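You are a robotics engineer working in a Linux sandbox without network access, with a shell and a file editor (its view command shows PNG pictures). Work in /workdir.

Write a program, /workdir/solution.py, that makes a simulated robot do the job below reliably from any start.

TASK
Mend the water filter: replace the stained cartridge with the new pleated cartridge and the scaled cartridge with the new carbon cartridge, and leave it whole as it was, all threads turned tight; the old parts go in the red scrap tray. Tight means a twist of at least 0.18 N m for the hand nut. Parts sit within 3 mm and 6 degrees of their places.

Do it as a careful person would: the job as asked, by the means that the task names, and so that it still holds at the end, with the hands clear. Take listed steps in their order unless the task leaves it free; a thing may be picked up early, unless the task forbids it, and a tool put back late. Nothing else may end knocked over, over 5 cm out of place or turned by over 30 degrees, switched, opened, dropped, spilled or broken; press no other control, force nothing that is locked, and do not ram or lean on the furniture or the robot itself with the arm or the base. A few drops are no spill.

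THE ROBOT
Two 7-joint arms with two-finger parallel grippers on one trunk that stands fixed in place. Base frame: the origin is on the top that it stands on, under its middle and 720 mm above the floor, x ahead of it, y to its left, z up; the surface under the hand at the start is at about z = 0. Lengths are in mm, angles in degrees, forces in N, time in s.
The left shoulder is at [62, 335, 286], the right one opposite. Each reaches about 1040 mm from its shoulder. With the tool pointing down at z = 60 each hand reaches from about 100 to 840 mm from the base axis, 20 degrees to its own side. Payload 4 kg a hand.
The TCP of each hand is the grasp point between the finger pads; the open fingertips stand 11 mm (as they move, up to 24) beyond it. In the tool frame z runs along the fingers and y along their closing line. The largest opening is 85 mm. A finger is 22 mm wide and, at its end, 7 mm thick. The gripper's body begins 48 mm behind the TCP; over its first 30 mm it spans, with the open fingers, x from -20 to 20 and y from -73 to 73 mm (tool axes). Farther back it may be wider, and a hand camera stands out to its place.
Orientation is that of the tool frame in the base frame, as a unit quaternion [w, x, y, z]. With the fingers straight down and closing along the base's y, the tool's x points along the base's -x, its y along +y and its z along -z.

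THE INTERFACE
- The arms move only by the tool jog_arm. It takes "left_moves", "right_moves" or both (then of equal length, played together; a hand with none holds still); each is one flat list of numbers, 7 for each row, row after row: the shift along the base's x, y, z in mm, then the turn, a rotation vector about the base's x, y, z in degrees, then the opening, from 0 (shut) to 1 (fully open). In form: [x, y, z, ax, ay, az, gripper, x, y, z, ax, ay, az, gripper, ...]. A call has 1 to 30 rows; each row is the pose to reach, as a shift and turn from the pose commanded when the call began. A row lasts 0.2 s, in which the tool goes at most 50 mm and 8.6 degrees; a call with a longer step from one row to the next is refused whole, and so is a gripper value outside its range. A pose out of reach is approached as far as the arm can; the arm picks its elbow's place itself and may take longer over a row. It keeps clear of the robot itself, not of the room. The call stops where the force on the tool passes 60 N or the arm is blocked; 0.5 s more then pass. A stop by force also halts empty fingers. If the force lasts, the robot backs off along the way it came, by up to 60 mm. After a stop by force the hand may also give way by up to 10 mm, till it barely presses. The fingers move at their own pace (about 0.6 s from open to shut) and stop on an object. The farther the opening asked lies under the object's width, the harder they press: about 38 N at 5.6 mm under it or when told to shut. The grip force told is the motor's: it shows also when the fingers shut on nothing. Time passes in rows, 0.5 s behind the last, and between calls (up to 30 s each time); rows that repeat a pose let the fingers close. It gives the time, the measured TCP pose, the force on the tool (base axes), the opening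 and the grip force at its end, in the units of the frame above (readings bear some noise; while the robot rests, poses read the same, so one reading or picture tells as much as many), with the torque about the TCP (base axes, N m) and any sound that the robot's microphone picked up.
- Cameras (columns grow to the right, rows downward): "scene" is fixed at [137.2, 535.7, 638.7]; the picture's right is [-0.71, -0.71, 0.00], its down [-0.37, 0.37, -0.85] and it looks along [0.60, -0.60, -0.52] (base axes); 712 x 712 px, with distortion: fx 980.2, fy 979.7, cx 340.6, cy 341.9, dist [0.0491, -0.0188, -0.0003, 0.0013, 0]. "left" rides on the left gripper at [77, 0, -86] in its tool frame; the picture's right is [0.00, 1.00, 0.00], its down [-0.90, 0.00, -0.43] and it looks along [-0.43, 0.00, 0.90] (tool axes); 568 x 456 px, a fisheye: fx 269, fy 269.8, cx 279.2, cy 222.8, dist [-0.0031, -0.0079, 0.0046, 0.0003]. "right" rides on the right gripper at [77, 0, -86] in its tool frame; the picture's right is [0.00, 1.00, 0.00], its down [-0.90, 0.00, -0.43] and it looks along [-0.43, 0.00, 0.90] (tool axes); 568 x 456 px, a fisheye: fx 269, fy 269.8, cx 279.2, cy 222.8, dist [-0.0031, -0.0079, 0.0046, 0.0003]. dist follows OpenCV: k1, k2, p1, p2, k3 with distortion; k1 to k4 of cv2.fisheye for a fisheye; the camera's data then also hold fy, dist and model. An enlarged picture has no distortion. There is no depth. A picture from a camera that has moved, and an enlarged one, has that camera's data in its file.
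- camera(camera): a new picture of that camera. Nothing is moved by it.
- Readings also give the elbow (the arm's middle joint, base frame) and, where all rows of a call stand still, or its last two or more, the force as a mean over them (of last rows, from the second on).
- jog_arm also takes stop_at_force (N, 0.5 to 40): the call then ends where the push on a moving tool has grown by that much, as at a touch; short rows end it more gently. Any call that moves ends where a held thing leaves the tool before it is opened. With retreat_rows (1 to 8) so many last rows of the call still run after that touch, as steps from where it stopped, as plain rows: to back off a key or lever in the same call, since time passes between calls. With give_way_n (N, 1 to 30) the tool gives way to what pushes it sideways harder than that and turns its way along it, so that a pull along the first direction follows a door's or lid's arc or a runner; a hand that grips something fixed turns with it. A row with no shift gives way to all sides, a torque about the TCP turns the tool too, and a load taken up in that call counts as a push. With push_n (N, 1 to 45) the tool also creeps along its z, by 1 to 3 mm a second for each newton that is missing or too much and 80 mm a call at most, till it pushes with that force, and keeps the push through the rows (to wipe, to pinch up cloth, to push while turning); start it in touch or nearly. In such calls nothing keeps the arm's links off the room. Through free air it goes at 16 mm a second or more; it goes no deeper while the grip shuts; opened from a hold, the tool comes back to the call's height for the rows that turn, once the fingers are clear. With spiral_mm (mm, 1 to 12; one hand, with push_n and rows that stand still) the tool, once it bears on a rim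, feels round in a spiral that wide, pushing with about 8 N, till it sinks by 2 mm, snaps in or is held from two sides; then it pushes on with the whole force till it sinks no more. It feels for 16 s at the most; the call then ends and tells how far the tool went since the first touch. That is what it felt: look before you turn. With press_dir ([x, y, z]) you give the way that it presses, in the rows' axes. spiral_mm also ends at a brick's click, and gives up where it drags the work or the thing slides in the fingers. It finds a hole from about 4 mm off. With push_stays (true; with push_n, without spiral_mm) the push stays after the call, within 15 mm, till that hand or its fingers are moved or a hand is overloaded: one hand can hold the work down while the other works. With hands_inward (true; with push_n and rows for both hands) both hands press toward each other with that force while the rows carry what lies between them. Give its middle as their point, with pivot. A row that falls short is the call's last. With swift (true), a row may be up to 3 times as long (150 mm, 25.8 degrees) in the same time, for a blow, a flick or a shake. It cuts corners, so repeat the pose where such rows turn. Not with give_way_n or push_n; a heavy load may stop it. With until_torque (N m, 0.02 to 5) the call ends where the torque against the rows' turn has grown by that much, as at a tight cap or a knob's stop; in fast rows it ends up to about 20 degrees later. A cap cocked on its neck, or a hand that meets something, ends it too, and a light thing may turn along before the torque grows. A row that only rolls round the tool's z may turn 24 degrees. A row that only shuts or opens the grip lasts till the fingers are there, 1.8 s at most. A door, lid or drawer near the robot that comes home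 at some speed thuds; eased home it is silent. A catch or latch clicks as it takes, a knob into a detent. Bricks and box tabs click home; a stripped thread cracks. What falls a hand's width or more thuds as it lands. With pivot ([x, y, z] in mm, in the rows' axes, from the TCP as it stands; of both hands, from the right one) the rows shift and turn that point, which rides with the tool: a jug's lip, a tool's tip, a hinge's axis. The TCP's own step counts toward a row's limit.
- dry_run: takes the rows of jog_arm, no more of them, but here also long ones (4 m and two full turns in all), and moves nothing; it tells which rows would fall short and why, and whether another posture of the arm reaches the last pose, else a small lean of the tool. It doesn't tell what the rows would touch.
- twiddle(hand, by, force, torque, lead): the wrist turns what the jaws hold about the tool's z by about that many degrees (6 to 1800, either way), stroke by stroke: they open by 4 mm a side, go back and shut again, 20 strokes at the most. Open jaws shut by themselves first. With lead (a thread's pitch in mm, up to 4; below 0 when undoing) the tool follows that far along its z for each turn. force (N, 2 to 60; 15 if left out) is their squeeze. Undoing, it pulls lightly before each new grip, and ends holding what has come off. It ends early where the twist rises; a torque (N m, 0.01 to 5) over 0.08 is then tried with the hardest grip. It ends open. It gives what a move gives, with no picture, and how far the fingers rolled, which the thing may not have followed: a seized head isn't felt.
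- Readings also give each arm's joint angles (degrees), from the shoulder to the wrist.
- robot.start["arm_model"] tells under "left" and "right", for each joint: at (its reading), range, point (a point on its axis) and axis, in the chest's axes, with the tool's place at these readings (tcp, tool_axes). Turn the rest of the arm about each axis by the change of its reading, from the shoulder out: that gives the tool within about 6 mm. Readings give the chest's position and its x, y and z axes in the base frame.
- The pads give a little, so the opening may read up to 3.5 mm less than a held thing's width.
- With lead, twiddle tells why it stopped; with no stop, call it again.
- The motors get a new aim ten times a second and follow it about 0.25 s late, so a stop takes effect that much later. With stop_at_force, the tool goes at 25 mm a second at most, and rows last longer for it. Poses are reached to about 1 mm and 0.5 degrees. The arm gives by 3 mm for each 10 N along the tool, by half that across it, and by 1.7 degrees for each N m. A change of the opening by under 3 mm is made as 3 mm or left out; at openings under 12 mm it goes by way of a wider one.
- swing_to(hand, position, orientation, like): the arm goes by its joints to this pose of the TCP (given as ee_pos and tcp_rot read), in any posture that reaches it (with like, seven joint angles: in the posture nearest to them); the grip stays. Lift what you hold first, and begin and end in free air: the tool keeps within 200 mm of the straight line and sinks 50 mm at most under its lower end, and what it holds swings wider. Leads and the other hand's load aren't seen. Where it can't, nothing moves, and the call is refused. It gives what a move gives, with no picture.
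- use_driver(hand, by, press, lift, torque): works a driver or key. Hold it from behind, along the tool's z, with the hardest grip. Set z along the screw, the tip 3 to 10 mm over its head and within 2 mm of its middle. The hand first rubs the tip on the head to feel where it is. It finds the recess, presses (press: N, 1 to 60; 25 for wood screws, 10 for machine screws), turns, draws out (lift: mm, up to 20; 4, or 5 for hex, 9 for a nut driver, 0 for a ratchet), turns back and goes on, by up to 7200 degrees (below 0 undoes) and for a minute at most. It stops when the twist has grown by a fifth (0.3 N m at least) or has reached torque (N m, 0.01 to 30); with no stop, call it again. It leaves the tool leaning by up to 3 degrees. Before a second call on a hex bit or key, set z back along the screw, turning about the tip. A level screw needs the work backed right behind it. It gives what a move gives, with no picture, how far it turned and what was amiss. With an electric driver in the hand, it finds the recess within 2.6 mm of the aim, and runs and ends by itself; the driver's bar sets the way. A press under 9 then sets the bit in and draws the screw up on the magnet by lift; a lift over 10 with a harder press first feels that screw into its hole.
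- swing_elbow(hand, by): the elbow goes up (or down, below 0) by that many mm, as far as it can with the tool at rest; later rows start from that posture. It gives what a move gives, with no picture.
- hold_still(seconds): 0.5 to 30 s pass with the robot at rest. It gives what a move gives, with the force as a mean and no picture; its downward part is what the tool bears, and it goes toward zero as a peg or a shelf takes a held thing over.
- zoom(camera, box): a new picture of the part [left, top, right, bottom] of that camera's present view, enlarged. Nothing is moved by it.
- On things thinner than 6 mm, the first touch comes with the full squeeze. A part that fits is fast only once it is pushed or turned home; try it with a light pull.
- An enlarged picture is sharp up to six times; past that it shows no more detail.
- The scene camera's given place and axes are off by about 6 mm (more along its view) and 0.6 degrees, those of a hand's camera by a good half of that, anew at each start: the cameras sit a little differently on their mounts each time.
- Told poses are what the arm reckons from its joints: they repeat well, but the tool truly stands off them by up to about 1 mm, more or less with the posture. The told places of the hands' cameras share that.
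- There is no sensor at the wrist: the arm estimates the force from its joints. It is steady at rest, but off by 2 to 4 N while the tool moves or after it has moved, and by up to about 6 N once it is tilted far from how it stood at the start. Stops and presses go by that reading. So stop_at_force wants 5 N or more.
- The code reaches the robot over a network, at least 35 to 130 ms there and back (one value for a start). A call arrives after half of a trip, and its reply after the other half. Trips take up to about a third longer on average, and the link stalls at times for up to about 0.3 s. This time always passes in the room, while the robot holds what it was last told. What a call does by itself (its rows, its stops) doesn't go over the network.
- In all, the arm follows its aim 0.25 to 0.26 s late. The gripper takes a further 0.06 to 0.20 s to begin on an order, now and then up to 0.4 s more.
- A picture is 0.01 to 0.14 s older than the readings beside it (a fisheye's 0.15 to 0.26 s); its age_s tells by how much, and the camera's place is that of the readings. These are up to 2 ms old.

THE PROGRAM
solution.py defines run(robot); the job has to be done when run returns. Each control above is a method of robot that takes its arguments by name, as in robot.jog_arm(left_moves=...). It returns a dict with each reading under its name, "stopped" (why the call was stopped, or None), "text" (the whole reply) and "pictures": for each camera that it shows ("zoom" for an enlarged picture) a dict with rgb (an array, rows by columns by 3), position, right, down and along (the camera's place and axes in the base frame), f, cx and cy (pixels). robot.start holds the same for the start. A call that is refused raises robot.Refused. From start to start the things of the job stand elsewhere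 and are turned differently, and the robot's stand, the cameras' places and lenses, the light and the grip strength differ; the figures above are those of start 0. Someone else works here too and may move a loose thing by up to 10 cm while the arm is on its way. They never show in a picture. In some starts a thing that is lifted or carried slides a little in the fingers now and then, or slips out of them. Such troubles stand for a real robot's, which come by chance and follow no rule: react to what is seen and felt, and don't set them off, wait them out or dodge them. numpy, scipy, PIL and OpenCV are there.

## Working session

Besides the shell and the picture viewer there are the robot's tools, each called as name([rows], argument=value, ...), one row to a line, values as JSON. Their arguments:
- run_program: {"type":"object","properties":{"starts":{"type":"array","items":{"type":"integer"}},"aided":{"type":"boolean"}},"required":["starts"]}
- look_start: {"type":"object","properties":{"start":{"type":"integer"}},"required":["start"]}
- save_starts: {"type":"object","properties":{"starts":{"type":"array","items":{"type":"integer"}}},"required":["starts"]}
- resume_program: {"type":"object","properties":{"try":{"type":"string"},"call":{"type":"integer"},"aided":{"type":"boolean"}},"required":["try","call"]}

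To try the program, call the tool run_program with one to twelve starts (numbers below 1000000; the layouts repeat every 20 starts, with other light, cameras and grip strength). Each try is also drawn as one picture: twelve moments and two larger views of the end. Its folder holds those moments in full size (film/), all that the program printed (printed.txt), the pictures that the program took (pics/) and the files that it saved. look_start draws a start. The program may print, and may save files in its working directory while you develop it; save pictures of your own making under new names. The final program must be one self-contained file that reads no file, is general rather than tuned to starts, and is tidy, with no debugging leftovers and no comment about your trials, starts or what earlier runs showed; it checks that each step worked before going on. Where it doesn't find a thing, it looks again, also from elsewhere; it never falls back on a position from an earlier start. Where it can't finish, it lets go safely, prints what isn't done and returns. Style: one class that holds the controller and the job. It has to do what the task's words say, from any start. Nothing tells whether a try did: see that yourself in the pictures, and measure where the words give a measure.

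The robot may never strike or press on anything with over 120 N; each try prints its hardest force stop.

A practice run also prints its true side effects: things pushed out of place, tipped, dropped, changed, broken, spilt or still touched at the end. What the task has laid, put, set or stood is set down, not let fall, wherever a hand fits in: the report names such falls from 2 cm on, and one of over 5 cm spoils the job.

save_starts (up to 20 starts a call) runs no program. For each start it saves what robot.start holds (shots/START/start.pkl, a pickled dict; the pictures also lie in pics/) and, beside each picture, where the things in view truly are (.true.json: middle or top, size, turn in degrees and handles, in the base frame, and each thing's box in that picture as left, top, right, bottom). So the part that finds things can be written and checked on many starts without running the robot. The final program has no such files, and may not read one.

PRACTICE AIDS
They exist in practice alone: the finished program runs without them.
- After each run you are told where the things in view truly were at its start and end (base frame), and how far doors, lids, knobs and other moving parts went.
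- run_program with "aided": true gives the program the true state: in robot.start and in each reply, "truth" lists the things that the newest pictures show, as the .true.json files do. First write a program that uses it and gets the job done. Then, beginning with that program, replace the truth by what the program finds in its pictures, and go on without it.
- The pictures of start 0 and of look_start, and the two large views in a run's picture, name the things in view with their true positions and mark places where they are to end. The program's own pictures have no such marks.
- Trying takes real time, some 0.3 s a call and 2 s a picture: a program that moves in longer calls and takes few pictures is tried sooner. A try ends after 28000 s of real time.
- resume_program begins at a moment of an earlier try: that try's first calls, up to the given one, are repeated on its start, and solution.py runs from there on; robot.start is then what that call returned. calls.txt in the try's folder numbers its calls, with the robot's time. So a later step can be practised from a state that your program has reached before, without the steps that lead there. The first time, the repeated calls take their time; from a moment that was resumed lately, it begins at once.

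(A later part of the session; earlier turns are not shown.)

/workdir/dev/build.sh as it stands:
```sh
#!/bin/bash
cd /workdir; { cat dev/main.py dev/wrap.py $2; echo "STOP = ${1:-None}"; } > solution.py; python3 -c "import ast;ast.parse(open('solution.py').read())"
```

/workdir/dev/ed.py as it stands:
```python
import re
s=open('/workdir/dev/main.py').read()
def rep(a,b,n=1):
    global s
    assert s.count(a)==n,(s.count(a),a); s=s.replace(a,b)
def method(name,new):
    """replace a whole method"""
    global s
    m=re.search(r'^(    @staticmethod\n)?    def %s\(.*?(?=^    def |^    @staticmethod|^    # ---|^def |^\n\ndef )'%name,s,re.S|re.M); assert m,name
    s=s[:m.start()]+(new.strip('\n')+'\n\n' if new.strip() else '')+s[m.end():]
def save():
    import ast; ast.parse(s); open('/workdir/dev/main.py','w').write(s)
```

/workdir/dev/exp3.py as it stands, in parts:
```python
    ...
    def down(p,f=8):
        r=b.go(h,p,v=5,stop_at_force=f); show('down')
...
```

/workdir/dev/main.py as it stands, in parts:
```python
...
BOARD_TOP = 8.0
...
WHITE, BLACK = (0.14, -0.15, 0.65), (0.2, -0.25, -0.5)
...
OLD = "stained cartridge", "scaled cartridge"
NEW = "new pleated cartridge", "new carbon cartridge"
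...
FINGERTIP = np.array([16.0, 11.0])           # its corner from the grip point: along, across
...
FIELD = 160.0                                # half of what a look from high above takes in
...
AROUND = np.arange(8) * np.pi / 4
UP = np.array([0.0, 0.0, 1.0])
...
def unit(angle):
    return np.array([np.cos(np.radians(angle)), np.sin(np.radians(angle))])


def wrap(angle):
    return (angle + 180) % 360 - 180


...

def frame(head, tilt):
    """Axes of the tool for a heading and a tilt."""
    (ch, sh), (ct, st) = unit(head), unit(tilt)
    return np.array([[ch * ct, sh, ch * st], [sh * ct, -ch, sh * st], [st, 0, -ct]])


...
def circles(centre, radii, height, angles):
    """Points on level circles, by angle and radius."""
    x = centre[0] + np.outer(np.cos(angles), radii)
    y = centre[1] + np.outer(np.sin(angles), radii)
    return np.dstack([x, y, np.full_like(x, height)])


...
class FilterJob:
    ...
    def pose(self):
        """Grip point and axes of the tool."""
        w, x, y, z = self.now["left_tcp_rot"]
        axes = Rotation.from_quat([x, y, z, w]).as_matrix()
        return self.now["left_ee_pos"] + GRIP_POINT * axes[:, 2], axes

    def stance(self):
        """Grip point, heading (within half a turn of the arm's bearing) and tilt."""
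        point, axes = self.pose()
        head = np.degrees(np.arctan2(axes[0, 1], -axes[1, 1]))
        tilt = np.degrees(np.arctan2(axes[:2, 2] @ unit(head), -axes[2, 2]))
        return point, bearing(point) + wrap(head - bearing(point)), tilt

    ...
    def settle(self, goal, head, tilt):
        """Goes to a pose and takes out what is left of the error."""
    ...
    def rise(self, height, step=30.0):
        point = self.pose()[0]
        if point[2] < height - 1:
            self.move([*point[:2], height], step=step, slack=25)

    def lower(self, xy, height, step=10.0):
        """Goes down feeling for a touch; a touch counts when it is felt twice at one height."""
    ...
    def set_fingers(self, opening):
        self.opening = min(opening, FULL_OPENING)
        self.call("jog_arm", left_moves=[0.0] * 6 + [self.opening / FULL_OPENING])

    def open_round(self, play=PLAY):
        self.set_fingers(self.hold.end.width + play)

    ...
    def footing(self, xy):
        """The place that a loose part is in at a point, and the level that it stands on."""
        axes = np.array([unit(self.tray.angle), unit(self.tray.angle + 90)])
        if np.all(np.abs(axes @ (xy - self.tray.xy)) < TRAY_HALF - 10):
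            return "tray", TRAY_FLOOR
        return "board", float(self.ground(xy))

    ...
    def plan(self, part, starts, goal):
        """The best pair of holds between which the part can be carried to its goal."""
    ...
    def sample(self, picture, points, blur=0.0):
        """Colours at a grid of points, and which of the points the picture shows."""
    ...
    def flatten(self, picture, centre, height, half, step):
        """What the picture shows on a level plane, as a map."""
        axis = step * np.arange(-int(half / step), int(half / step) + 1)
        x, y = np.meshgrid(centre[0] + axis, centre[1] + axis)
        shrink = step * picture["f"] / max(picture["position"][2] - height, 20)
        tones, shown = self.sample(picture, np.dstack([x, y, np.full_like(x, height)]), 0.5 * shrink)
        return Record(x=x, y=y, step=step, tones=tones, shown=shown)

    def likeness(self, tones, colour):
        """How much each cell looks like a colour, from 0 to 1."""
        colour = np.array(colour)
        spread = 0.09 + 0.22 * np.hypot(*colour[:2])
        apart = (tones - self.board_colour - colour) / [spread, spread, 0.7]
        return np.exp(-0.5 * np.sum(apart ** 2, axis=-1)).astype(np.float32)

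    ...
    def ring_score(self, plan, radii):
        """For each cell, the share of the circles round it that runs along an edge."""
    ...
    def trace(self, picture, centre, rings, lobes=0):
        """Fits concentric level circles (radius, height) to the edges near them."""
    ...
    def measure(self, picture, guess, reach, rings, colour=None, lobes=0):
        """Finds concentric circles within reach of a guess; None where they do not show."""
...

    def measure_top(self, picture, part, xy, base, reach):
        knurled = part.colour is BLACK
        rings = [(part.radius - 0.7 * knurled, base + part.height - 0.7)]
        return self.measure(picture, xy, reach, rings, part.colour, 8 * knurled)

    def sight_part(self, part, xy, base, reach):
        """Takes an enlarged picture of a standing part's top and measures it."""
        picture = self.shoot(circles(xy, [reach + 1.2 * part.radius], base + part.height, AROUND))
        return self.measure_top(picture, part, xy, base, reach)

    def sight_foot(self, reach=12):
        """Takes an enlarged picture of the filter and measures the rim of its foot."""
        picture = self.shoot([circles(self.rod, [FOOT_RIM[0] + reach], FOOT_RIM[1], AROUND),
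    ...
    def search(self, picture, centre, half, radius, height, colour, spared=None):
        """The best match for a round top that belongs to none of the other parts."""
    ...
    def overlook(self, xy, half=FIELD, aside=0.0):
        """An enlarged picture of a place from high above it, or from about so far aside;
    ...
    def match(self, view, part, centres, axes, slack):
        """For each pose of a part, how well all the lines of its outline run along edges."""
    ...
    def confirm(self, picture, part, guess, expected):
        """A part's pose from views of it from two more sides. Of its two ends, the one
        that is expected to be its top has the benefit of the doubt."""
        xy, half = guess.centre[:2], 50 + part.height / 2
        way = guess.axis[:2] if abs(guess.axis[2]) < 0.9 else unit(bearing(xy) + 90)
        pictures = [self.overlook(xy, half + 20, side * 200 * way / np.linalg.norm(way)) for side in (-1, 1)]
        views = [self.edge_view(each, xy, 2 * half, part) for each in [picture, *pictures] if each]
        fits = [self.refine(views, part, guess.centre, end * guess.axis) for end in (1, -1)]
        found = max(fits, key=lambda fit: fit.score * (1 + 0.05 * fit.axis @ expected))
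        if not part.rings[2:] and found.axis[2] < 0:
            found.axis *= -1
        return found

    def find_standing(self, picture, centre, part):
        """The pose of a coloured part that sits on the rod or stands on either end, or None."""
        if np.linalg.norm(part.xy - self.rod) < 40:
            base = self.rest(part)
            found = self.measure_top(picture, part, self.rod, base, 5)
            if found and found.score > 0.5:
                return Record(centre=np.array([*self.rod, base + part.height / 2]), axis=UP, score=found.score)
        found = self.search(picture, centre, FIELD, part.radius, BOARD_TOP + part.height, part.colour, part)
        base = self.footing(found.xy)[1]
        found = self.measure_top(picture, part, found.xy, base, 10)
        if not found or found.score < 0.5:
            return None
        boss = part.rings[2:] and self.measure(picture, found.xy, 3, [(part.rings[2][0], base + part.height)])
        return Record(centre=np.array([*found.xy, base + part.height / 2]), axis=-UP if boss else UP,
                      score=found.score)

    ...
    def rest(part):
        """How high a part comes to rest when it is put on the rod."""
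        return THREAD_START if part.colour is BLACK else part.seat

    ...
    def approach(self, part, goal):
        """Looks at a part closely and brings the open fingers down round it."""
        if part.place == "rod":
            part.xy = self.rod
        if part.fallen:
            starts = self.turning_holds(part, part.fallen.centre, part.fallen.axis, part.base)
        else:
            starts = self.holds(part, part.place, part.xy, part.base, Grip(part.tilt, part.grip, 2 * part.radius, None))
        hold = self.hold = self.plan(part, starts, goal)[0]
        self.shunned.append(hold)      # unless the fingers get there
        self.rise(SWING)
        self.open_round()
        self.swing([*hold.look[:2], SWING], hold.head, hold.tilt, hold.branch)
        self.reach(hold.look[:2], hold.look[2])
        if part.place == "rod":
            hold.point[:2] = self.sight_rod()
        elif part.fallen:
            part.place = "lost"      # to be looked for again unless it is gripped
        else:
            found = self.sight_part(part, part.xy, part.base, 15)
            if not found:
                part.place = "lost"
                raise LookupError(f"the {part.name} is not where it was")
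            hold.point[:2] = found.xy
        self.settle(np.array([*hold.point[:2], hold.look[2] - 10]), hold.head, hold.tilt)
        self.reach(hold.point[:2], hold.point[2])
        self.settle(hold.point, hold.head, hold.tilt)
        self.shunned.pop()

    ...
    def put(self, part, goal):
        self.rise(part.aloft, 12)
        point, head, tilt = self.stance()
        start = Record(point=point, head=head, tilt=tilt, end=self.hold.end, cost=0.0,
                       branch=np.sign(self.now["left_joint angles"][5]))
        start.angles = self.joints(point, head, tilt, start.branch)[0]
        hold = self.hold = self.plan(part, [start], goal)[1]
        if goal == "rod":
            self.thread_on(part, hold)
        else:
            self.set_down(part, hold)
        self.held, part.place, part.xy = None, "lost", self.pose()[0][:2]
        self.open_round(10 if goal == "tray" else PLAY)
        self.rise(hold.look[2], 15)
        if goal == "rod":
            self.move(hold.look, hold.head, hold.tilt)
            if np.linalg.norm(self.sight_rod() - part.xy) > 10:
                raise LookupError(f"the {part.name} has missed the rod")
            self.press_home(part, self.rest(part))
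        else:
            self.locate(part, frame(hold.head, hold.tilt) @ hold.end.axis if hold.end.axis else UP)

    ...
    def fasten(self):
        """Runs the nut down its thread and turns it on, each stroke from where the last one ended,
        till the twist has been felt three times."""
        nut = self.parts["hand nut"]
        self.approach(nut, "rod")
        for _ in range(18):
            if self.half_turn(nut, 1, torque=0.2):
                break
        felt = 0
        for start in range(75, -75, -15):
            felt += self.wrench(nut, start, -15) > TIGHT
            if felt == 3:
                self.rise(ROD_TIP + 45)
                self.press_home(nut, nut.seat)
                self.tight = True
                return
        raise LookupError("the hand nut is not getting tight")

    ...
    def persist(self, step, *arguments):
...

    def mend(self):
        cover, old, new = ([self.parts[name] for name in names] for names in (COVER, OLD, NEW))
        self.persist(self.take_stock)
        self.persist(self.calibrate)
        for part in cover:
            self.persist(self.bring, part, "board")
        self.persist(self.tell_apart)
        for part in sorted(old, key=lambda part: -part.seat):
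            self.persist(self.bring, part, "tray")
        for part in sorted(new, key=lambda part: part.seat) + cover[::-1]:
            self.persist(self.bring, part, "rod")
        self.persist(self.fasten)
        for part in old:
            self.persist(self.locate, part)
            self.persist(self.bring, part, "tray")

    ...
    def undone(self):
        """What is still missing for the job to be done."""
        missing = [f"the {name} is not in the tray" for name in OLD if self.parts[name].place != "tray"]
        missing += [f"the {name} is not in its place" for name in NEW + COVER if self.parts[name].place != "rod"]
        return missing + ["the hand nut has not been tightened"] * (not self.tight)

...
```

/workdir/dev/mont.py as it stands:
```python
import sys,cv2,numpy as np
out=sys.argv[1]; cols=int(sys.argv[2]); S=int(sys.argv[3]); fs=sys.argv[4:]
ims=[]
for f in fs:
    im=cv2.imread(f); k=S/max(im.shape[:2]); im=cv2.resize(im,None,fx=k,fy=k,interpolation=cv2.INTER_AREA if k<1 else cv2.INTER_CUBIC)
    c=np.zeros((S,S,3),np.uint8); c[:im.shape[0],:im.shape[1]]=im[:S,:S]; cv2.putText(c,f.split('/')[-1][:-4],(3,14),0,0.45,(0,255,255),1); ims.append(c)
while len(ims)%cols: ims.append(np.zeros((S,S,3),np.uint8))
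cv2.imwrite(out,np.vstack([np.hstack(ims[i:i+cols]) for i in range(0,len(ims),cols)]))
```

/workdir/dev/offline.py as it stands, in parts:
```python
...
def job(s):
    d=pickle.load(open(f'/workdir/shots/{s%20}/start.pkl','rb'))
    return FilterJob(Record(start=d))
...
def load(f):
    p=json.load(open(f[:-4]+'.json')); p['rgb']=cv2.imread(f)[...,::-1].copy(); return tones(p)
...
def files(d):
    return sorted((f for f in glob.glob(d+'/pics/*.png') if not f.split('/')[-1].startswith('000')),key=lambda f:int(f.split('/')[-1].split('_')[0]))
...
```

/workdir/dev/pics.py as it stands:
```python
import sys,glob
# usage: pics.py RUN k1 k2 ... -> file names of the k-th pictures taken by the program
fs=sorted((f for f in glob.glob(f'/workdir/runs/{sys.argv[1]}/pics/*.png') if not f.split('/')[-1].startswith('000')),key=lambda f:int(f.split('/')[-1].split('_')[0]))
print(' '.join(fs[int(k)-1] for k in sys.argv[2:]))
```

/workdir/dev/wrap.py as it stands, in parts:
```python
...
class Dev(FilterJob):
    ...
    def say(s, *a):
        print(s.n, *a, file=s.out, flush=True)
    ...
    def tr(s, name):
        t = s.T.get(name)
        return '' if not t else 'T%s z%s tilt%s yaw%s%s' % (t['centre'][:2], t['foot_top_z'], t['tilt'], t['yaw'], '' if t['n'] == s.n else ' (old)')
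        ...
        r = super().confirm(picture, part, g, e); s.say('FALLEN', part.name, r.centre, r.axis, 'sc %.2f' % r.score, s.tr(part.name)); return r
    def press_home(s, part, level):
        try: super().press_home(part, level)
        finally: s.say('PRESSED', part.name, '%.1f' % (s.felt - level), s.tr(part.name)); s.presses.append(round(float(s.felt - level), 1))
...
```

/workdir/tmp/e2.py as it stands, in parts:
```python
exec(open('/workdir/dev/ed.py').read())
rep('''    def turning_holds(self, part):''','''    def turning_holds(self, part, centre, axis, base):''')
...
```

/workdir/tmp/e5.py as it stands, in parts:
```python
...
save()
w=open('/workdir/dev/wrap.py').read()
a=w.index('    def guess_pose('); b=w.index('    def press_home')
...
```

```bash
cd /workdir; cat > tmp/t_sup.py <<'E'
import sys; sys.path.insert(0,'/workdir/dev')
from offline import *
import collections
R=collections.defaultdict(list)
for d in sorted(glob.glob('/workdir/runs/02[3-6]_*')):
    try: L=pickle.load(open(d+'/log.pkl','rb'))
    except Exception: continue
    for r in L:
        if r['kind']!='measure' or r['held']: continue
        rad=round(r['rings'][0][0],1)
        if rad in (55.2,4.0) or r['rings'][0][1]>100: continue
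        names={17.0:['hand nut'],8.7:['hand nut'],20.0:['sealing collar'],11.0:['sealing collar'],21.0:list(OLD+NEW)}[rad]
        T=[r['T'][n] for n in names if n in r['T']]
        if not T: continue
        t=min(T,key=lambda t:np.linalg.norm(t['centre'][:2]-r['guess'])); far=np.linalg.norm(t['centre'][:2]-r['guess'])>16
        st='else' if far else 'up' if t['tilt']<8 else 'inv' if t['tilt']>172 else 'lying'
        q=r['result']; R[rad,r['reach'],st].append((round(q['support'],2),round(float(q['score']),2),d[-11:],r['k']) if q else None)
for k in sorted(R):
    v=R[k]; g=sorted(x for x in v if x)
    print(k,len(v),'none',v.count(None),'low',g[:3],'high',g[-2:])
E
OMP_NUM_THREADS=1 python3 tmp/t_sup.py | cut -c1-260
```

```text
(8.7, 3, 'inv') 3 none 0 low [(np.float64(0.88), 0.87, '026_start61', 11), (np.float64(0.91), 0.87, '/023_start5', 41), (np.float64(0.97), 0.86, '026_start60', 11)] high [(np.float64(0.91), 0.87, '/023_start5', 41), (np.float64(0.97), 0.86, '026_start60', 11)]
(8.7, 3, 'lying') 2 none 1 low [(np.float64(0.74), 0.52, '026_start69', 68)] high [(np.float64(0.74), 0.52, '026_start69', 68)]
(8.7, 3, 'up') 29 none 29 low [] high []
(11.0, 3, 'inv') 2 none 1 low [(np.float64(0.61), 0.36, '/023_start5', 32)] high [(np.float64(0.61), 0.36, '/023_start5', 32)]
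(11.0, 3, 'up') 29 none 29 low [] high []
(17.0, 10, 'else') 101 none 55 low [(np.float64(0.37), 0.28, '026_start60', 217), (np.float64(0.38), 0.28, '026_start60', 189), (np.float64(0.38), 0.29, '026_start60', 48)] high [(np.float64(0.64), 0.44, '026_start60', 269), (np.float64(0.65), 0.44, '026_start
(17.0, 10, 'inv') 3 none 0 low [(np.float64(0.89), 0.67, '026_start61', 11), (np.float64(0.97), 0.73, '/023_start5', 41), (np.float64(0.98), 0.72, '026_start60', 11)] high [(np.float64(0.97), 0.73, '/023_start5', 41), (np.float64(0.98), 0.72, '026_start60', 11
(17.0, 10, 'lying') 46 none 0 low [(np.float64(0.38), 0.47, '026_start75', 36), (np.float64(0.38), 0.47, '026_start75', 45), (np.float64(0.4), 0.47, '026_start75', 39)] high [(np.float64(0.68), 0.51, '026_start69', 68), (np.float64(0.69), 0.45, '026_start60', 
(17.0, 10, 'up') 29 none 0 low [(np.float64(0.92), 0.69, '025_start48', 10), (np.float64(0.92), 0.71, '025_start56', 15), (np.float64(0.94), 0.71, '025_start46', 10)] high [(np.float64(1.0), 0.73, '026_start69', 10), (np.float64(1.0), 0.74, '025_start42', 10)]
(17.0, 15, 'lying') 1 none 0 low [(np.float64(0.42), 0.43, '026_start62', 44)] high [(np.float64(0.42), 0.43, '026_start62', 44)]
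(17.0, 15, 'up') 14 none 0 low [(np.float64(1.0), 0.73, '026_start73', 39), (np.float64(1.0), 0.74, '026_start62', 84), (np.float64(1.0), 0.74, '026_start69', 70)] high [(np.float64(1.0), 0.78, '024_start41', 42), (np.float64(1.0), 0.78, '024_start41', 45)]
(20.0, 10, 'inv') 2 none 0 low [(np.float64(0.46), 0.7, '026_start72', 14), (np.float64(0.98), 0.92, '/023_start5', 32)] high [(np.float64(0.46), 0.7, '026_start72', 14), (np.float64(0.98), 0.92, '/023_start5', 32)]
(20.0, 10, 'lying') 1 none 0 low [(np.float64(0.55), 0.37, '/023_start5', 34)] high [(np.float64(0.55), 0.37, '/023_start5', 34)]
(20.0, 10, 'up') 29 none 0 low [(np.float64(0.97), 0.94, '/023_start0', 30), (np.float64(0.98), 0.92, '026_start73', 35), (np.float64(0.98), 0.94, '/023_start0', 12)] high [(np.float64(1.0), 0.95, '025_start56', 17), (np.float64(1.0), 0.95, '026_start61', 20)]
(20.0, 15, 'inv') 1 none 0 low [(np.float64(1.0), 0.94, '026_start72', 40)] high [(np.float64(1.0), 0.94, '026_start72', 40)]
(20.0, 15, 'up') 13 none 0 low [(np.float64(0.98), 0.95, '026_start73', 36), (np.float64(1.0), 0.93, '/023_start5', 29), (np.float64(1.0), 0.94, '024_start41', 33)] high [(np.float64(1.0), 0.95, '026_start69', 41), (np.float64(1.0), 0.95, '026_start73', 33)]
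(21.0, 10, 'else') 3 none 0 low [(np.float64(0.48), 0.26, '/023_start5', 24), (np.float64(0.51), 0.27, '/023_start5', 49), (np.float64(0.68), 0.37, '026_start61', 32)] high [(np.float64(0.51), 0.27, '/023_start5', 49), (np.float64(0.68), 0.37, '026_start61', 3
(21.0, 10, 'inv') 3 none 0 low [(np.float64(0.98), 0.98, '026_start65', 47), (np.float64(1.0), 0.94, '026_start61', 35), (np.float64(1.0), 0.95, '/023_start5', 28)] high [(np.float64(1.0), 0.94, '026_start61', 35), (np.float64(1.0), 0.95, '/023_start5', 28)]
(21.0, 10, 'lying') 3 none 2 low [(np.float64(0.51), 0.27, '026_start65', 41)] high [(np.float64(0.51), 0.27, '026_start65', 41)]
(21.0, 10, 'up') 26 none 0 low [(np.float64(0.85), 0.42, '026_start65', 35), (np.float64(0.91), 0.91, '026_start62', 27), (np.float64(0.92), 0.93, '026_start65', 20)] high [(np.float64(1.0), 0.98, '026_start65', 29), (np.float64(1.0), 0.98, '026_start65', 32)]
(21.0, 15, 'else') 1 none 1 low [] high []
(21.0, 15, 'inv') 2 none 0 low [(np.float64(1.0), 0.92, '026_start61', 36), (np.float64(1.0), 0.97, '026_start65', 48)] high [(np.float64(1.0), 0.92, '026_start61', 36), (np.float64(1.0), 0.97, '026_start65', 48)]
(21.0, 15, 'up') 26 none 0 low [(np.float64(0.96), 0.91, '/023_start0', 26), (np.float64(0.97), 0.94, '026_start64', 39), (np.float64(0.99), 0.94, '026_start69', 22)] high [(np.float64(1.0), 0.97, '026_start65', 39), (np.float64(1.0), 0.97, '026_start78', 37)]
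```

```bash
cd /workdir; cat > tmp/t_boss.py <<'E'
import sys; sys.path.insert(0,'/workdir/dev')
from offline import *
for d in sorted(glob.glob('/workdir/runs/02[3-6]_*')):
    try: L=pickle.load(open(d+'/log.pkl','rb'))
    except Exception: continue
    fs=files(d); j=job(0)
    for r in L:
        if r['kind']!='measure' or r['held'] or not r['result']: continue
        rad=round(r['rings'][0][0],1)
        if rad not in (17.0,20.0) or r['rings'][0][1]>100: continue
        p=j.parts['hand nut' if rad==17 else 'sealing collar']; t=r['T'][p.name]
        if np.linalg.norm(t['centre'][:2]-r['guess'])>16 or 8<t['tilt']<172: continue
        j.lens=r['lens']; j.board_colour=r['board']; pic=load(fs[r['k']-1]); xy=r['result']['xy']; h=r['rings'][0][1]+0.7; b=p.rings[2][0]
        step=max(b/36,0.7*(pic['position'][2]-h)/pic['f']); plan=j.flatten(pic,xy,h,3+1.5*b,step); sc=j.ring_score(plan,[b]); sc[np.hypot(plan.x-xy[0],plan.y-xy[1])>3]=-1
        best=np.unravel_index(np.argmax(sc),sc.shape); f=j.trace(pic,(plan.x[best],plan.y[best]),[(b,h)])
        print(p.name[:4],r['reach'],'inv' if t['tilt']>90 else 'up ','%.2f %.2f'%(sc.max(),f.support),d[-11:],r['k'])
E
OMP_NUM_THREADS=1 python3 tmp/t_boss.py | sort -k1,1 -k2,2 -k3,3 -k4,4nr | awk '{k=$1 $2 $3; if(c[k]++<4)print}'; python3 dev/mont.py tmp/m1.png 3 400 $(python3 dev/pics.py 026_start72 40) $(python3 dev/pics.py 026_start73 36)  $(python3 dev/pics.py 023_start5 32)
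```

```text
hand 10 inv 0.87 0.88 026_start61 11
hand 10 inv 0.87 0.91 /023_start5 41
hand 10 inv 0.86 0.97 026_start60 11
hand 10 up  0.06 0.52 026_start69 10
hand 10 up  0.05 0.38 025_start42 10
hand 10 up  0.05 0.56 025_start56 15
hand 10 up  0.04 0.38 026_start73 10
hand 15 up  0.04 0.51 026_start73 39
hand 15 up  0.03 0.46 026_start78 47
hand 15 up  0.03 0.47 024_start41 42
hand 15 up  0.03 0.51 024_start41 45
seal 10 inv 0.36 0.61 /023_start5 32
seal 10 inv 0.21 0.50 026_start72 14
seal 10 up  0.03 0.44 026_start77 12
seal 10 up  0.03 0.55 025_start48 12
seal 10 up  0.03 0.55 026_start63 13
seal 10 up  0.03 0.57 025_start45 12
seal 15 inv 0.73 0.53 026_start72 40
seal 15 up  0.06 0.43 /023_start0 27
seal 15 up  0.06 0.57 /023_start5 29
seal 15 up  0.05 0.40 026_start65 55
seal 15 up  0.05 0.46 026_start64 46
```

View /workdir/tmp/m1.png

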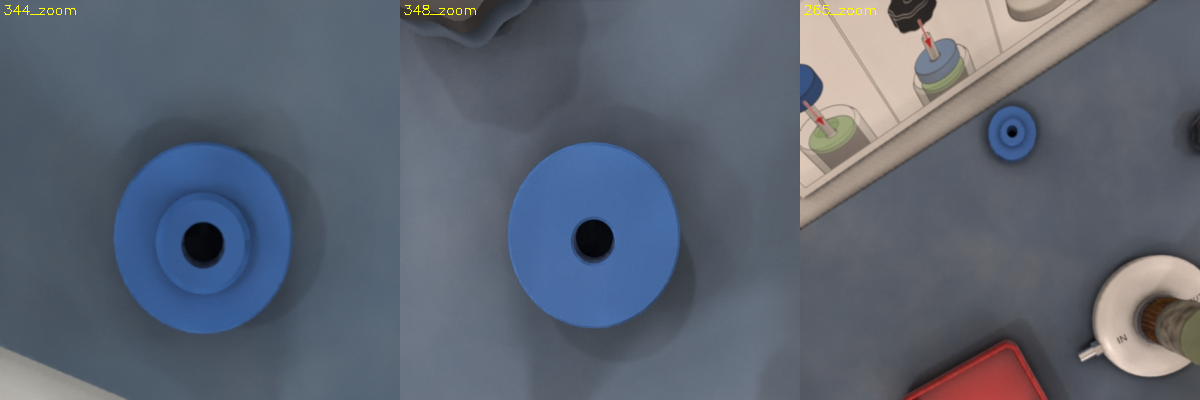

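```bash
cd /workdir; cat > tmp/t_col.py <<'E'
import sys; sys.path.insert(0,'/workdir/dev')
from offline import *
import re
for d in sorted(glob.glob('/workdir/runs/02[3-6]_*')):
    try: L=pickle.load(open(d+'/log.pkl','rb'))
    except Exception: continue
    fs=files(d); j=job(0); ov=[r for r in L if r['kind']=='overlook']
    seen=set()
    for line in open(d+'/log.txt'):
        m=re.match(r'(\d+) FALLEN (hand nut|sealing collar|.*cartridge) \[(.*?)\] \[(.*?)\] sc ([\d.]+) T\[(.*?)\]',line)
        if not m: continue
        n=int(m[1]); p=j.parts[m[2]]; c=np.array(m[3].split(),float); ax=np.array(m[4].split(),float); T=np.array(m[6].split(','),float)
        key=tuple((c[:2]//15).astype(int))
        if key in seen: continue
        seen.add(key)
        rs=[r for r in ov if n-3<=r['n']<=n and r['args']]; out=[]
        for r in rs:
            j.lens=r['lens']; j.board_colour=r['board']; pic=load(fs[r['k']-1])
            t=j.sample(pic,circles(c[:2],[2,4,6],c[2]+5,AROUND))[0]
            out.append((round(float(np.mean(j.likeness(t,p.colour))),2),np.median((t-j.board_colour).reshape(-1,3),axis=0)))
        print('TRUE ' if np.linalg.norm(c[:2]-T)<12 else 'false',p.name[:12],m[5],c.round(),[o[0] for o in out],out and out[0][1],d[-10:])
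E
OMP_NUM_THREADS=1 python3 tmp/t_col.py | sort -k1,3 -k4,4nr | awk '{k=$1 $2; if(c[k]++<14)print}'
```

```text
TRUE  hand nut 0.69 [399. -90.  25.] [0.67, 0.36] [ 0.16 -0.14 -0.6 ] 023_start5
TRUE  hand nut 0.39 [375. -37.  27.] [0.44, 0.74] [ 0.29 -0.42 -0.54] 26_start75
TRUE  hand nut 0.39 [470. -90.  25.] [0.39, 0.69] [ 0.28 -0.43 -0.9 ] 26_start61
TRUE  hand nut 0.38 [420. 125.  25.] [0.53, 0.81] [ 0.16 -0.17 -0.33] 26_start75
TRUE  hand nut 0.38 [421. -56.  27.] [0.5, 0.78] [ 0.17 -0.18 -0.31] 26_start75
TRUE  hand nut 0.37 [420. 125.  25.] [0.55, 0.8] [ 0.17 -0.17 -0.38] 26_start75
TRUE  hand nut 0.37 [422. -39.  27.] [0.54, 0.76] [ 0.16 -0.15 -0.27] 26_start75
TRUE  hand nut 0.36 [516.  93.  25.] [0.38, 0.7] [ 0.31 -0.46 -0.82] 26_start61
TRUE  hand nut 0.33 [460. -98.  26.] [0.59, 0.67] [ 0.18 -0.16 -0.56] 26_start60
TRUE  hand nut 0.32 [450. -99.  27.] [0.72, 0.56] [ 0.15 -0.14 -0.42] 26_start60
TRUE  hand nut 0.30 [ 396. -156.   28.] [0.63, 0.47] [ 0.14 -0.13 -0.32] 26_start62
TRUE  hand nut 0.30 [ 523. -192.   16.] [0.12, 0.22] [ 0.42 -1.05 -0.36] 26_start69
TRUE  new carbon c 0.41 [318. -46.  30.] [0.01, 0.01] [ 0.14 -0.12 -0.4 ] 26_start65
TRUE  new carbon c 0.45 [ 347. -172.   28.] [0.01, 0.01] [ 0.14 -0.12 -0.42] 26_start65
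TRUE  new carbon c 0.51 [ 380. -189.   28.] [0.01, 0.01] [ 0.14 -0.12 -0.43] 26_start65
TRUE  new carbon c 0.82 [ 213. -232.   27.] [0.01, 0.01] [ 0.14 -0.12 -0.6 ] 023_start5
TRUE  new carbon c 0.82 [ 240. -368.   16.] [0.01, 0.01] [ 0.14 -0.12 -0.49] 023_start5
TRUE  new pleated  0.74 [ 280. -101.   28.] [0.0, 0.0] [ 0.15 -0.18  0.68] 023_start5
TRUE  new pleated  0.44 [607.  95.  30.] [0.0, 0.0] [ 0.15 -0.17  0.74] 26_start61
TRUE  sealing coll 0.78 [403. 126.  26.] [0.88, 0.77] [-0.35  0.33 -0.1 ] 023_start5
false hand nut 0.30 [ 704. -235.   26.] [0.16, 0.35] [ 0.01 -0.33  0.45] 26_start60
false hand nut 0.25 [ 692. -244.   28.] [0.12, 0.06] [-0.01 -0.01  0.23] 26_start62
false hand nut 0.24 [ 447. -222.   20.] [0.39, 0.26] [ 0.15 -0.17  0.39] 26_start62
false hand nut 0.23 [ 450. -225.   22.] [0.35, 0.28] [ 0.15 -0.17  0.42] 26_start62
false hand nut 0.23 [ 462. -223.   18.] [0.31, 0.21] [ 0.14 -0.17  0.51] 26_start60
false hand nut 0.23 [ 705. -243.   32.] [0.11, 0.08] [-0.01 -0.02  0.32] 26_start60
false hand nut 0.22 [ 527. -147.   21.] [0.13, 0.18] [ 0.15 -0.17  0.95] 26_start75
false hand nut 0.22 [ 762. -222.   14.] [0.34, 0.32] [ 0.15 -0.18  0.5 ] 26_start60
false hand nut 0.22 [539.  54.  16.] [0.11, 0.14] [ 0.15 -0.17  0.9 ] 26_start75
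false hand nut 0.22 [541.  89.  25.] [0.06, 0.16] [-0.02 -0.01  0.5 ] 26_start75
false hand nut 0.22 [546.  94.  21.] [0.04, 0.16] [-0.02 -0.    0.54] 26_start69
false hand nut 0.21 [ 743. -222.   15.] [0.33, 0.28] [ 0.15 -0.18  0.5 ] 26_start60
false hand nut 0.21 [ 747. -227.   15.] [0.31, 0.24] [ 0.15 -0.18  0.47] 26_start60
false hand nut 0.21 [536. 189.  20.] [0.35, 0.23] [ 0.15 -0.17  0.41] 26_start69
```

```bash
cd /workdir; cat > tmp/e3.py <<'E'
exec(open('/workdir/dev/ed.py').read())
method('measure_top','''
    def measure_top(self, picture, part, xy, base, reach):
        """Measures the top of a standing part. Its boss shows there when it is upside down."""
        knurled, level = part.colour is BLACK, base + part.height
        rings = [(part.radius - 0.7 * knurled, level - 0.7)]
        found = self.measure(picture, xy, reach, rings, part.colour, 8 * knurled)
        if found:
            boss = part.colour and part.rings[2:] and self.measure(picture, found.xy, 3, [(part.rings[2][0], level)])
            found.centre, found.axis = np.array([*found.xy, base + part.height / 2]), -UP if boss else UP
            found.whole = not part.colour or (found.score > 0.5 and found.support > 0.78)
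        return found
''')
method('find_standing','''
    def find_standing(self, picture, centre, part):
        """The pose of a coloured part that sits on the rod or stands on either end, or None."""
        if np.linalg.norm(part.xy - self.rod) < 40:
            found = self.measure_top(picture, part, self.rod, self.rest(part), 5)
            if found and found.score > 0.5:
                found.axis = UP
                return found
        guess = self.search(picture, centre, FIELD, part.radius, BOARD_TOP + part.height, part.colour, part)
        if guess.score < 0.4:
            return None
        picture = self.overlook(guess.xy, 3 * part.radius) or picture
        found = self.measure_top(picture, part, guess.xy, self.footing(guess.xy)[1], 12)
        return found if found and found.whole else None
''')
rep('''            found.axis *= -1
        return found
''','''            found.axis *= -1
        if part.colour is BLACK:      # its lobes blur its outline, but it is darker than the board
            tones = self.sample(picture, circles(found.centre, [3, 6], found.centre[2], AROUND))[0]
            found.score *= 1.3 if np.median(tones[..., 2]) < self.board_colour[2] else 0.6
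        return found
''')
rep('''            if not found:
                part.place = "lost"
                raise LookupError(f"the {part.name} is not where it was")
''','''            if not found or not found.whole:
                part.place = "lost"
                raise LookupError(f"the {part.name} is not where it was")
            if found.axis[2] < 0:
                part.fallen = found
                raise LookupError(f"the {part.name} is upside down")
''')
rep('''            self.press_home(part, self.rest(part))
''','''            if not self.press_home(part, self.rest(part)):
                raise LookupError(f"the {part.name} is not on its seat")
''')
method('press_home','''
    def feel_base(self, part, level):
        """Presses on a part at the rod with the fingertips, one on each side of the rod.
        Gives the height of its base, or None where nothing is felt near that level."""
        point, head, tilt = self.stance()
        over = part.height + FINGERTIP @ unit(tilt)
        self.settle(np.array([*self.rod, point[2]]), head, tilt)
        self.set_fingers(24)
        touched = self.lower(self.rod, level + over + 14) or self.lower(self.rod, level + over - 10, step=2.5)
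        base = self.pose()[0][2] - over
        self.rise(point[2], 15)
        self.open_round()
        return base if touched else None

    def press_home(self, part, level):
        """Tells whether a part on the rod sits at a level when it is pressed down."""
        base = self.feel_base(part, level)
        if base is None:
            part.place = "lost"
            raise LookupError(f"the {part.name} is not on the rod")
        seated = abs(base - level) < 2.5
        part.place, part.base = "rod", level if seated else max(base, part.seat)
        return seated
''')
rep('''                self.press_home(nut, nut.seat)
                self.tight = True
''','''                self.tight = self.press_home(nut, nut.seat)
''')
rep('''        for part in sorted(new, key=lambda part: part.seat) + cover[::-1]:
            self.persist(self.bring, part, "rod")
        self.persist(self.fasten)
''','''        self.assemble(new + cover)
        if not self.tight:      # the nut has stopped short of its seat
            self.take_off(cover, "board")
            self.assemble(cover)
''')
rep('''        for part in cover:
            self.persist(self.bring, part, "board")
        self.persist(self.tell_apart)
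        for part in sorted(old, key=lambda part: -part.seat):
            self.persist(self.bring, part, "tray")
''','''        self.take_off(cover, "board")
        self.persist(self.tell_apart)
        self.take_off(old, "tray")
''')
rep('''    def mend(self):''','''    def take_off(self, parts, goal):
        for part in sorted(parts, key=top_level, reverse=True):
            self.persist(self.bring, part, goal)

    def assemble(self, parts):
        for part in sorted(parts, key=top_level):
            self.persist(self.bring, part, "rod")
        self.persist(self.fasten)

    def mend(self):''')
rep('''def frame(head, tilt):''','''def top_level(part):
    return part.seat + part.height


def frame(head, tilt):''')
rep('"the hand nut has not been tightened"','"the hand nut is not tight on its seat"')
save()
w=open('/workdir/dev/wrap.py').read()
a=w.index("    def press_home(s, part, level):"); b=w.index("    def sight_part")
w=w[:a]+'''    def feel_base(s, part, level):
        b = super().feel_base(part, level); d = None if b is None else round(float(b - level), 1)
        s.say('PRESSED', part.name, d, s.tr(part.name)); s.presses.append(d); return b
'''+w[b:]
open('/workdir/dev/wrap.py','w').write(w)
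E
python3 tmp/e3.py; cp dev/main.py dev/main_v5.py; dev/build.sh; grep -h "MEASURE" runs/026*/log.txt | grep -E "\[ ?21\. +(2[0-9][0-9])" | sed 's/.*sup/sup/' | sort | uniq -c | head -20
```

```text
      1 sup 0.72 sc 0.88
      1 sup 0.78 sc 0.88
      1 sup 0.79 sc 0.89
      1 sup 0.80 sc 0.90
      1 sup 0.81 sc 0.86
      1 sup 0.81 sc 0.87
      2 sup 0.82 sc 0.88
      1 sup 0.82 sc 0.89
      1 sup 0.82 sc 0.90
      1 sup 0.83 sc 0.88
      1 sup 0.83 sc 0.89
      1 sup 0.83 sc 0.90
      1 sup 0.83 sc 0.91
      1 sup 0.84 sc 0.90
      1 sup 0.87 sc 0.81
      1 sup 0.87 sc 0.82
      1 sup 0.88 sc 0.82
```

```bash
cd /workdir; dev/build.sh None dev/drop.py; tail -3 solution.py
```

```text
            if part.fallen or part.place == 'lost' or t['tilt'] > 8 or np.linalg.norm(part.xy - t['centre'][:2]) > 5:
                print('  at', s.n, part.name, part.place, part.xy.round(), part.fallen and part.fallen.axis.round(1), 'T', np.round(t['centre']).astype(int), t['tilt'])
STOP = None
```

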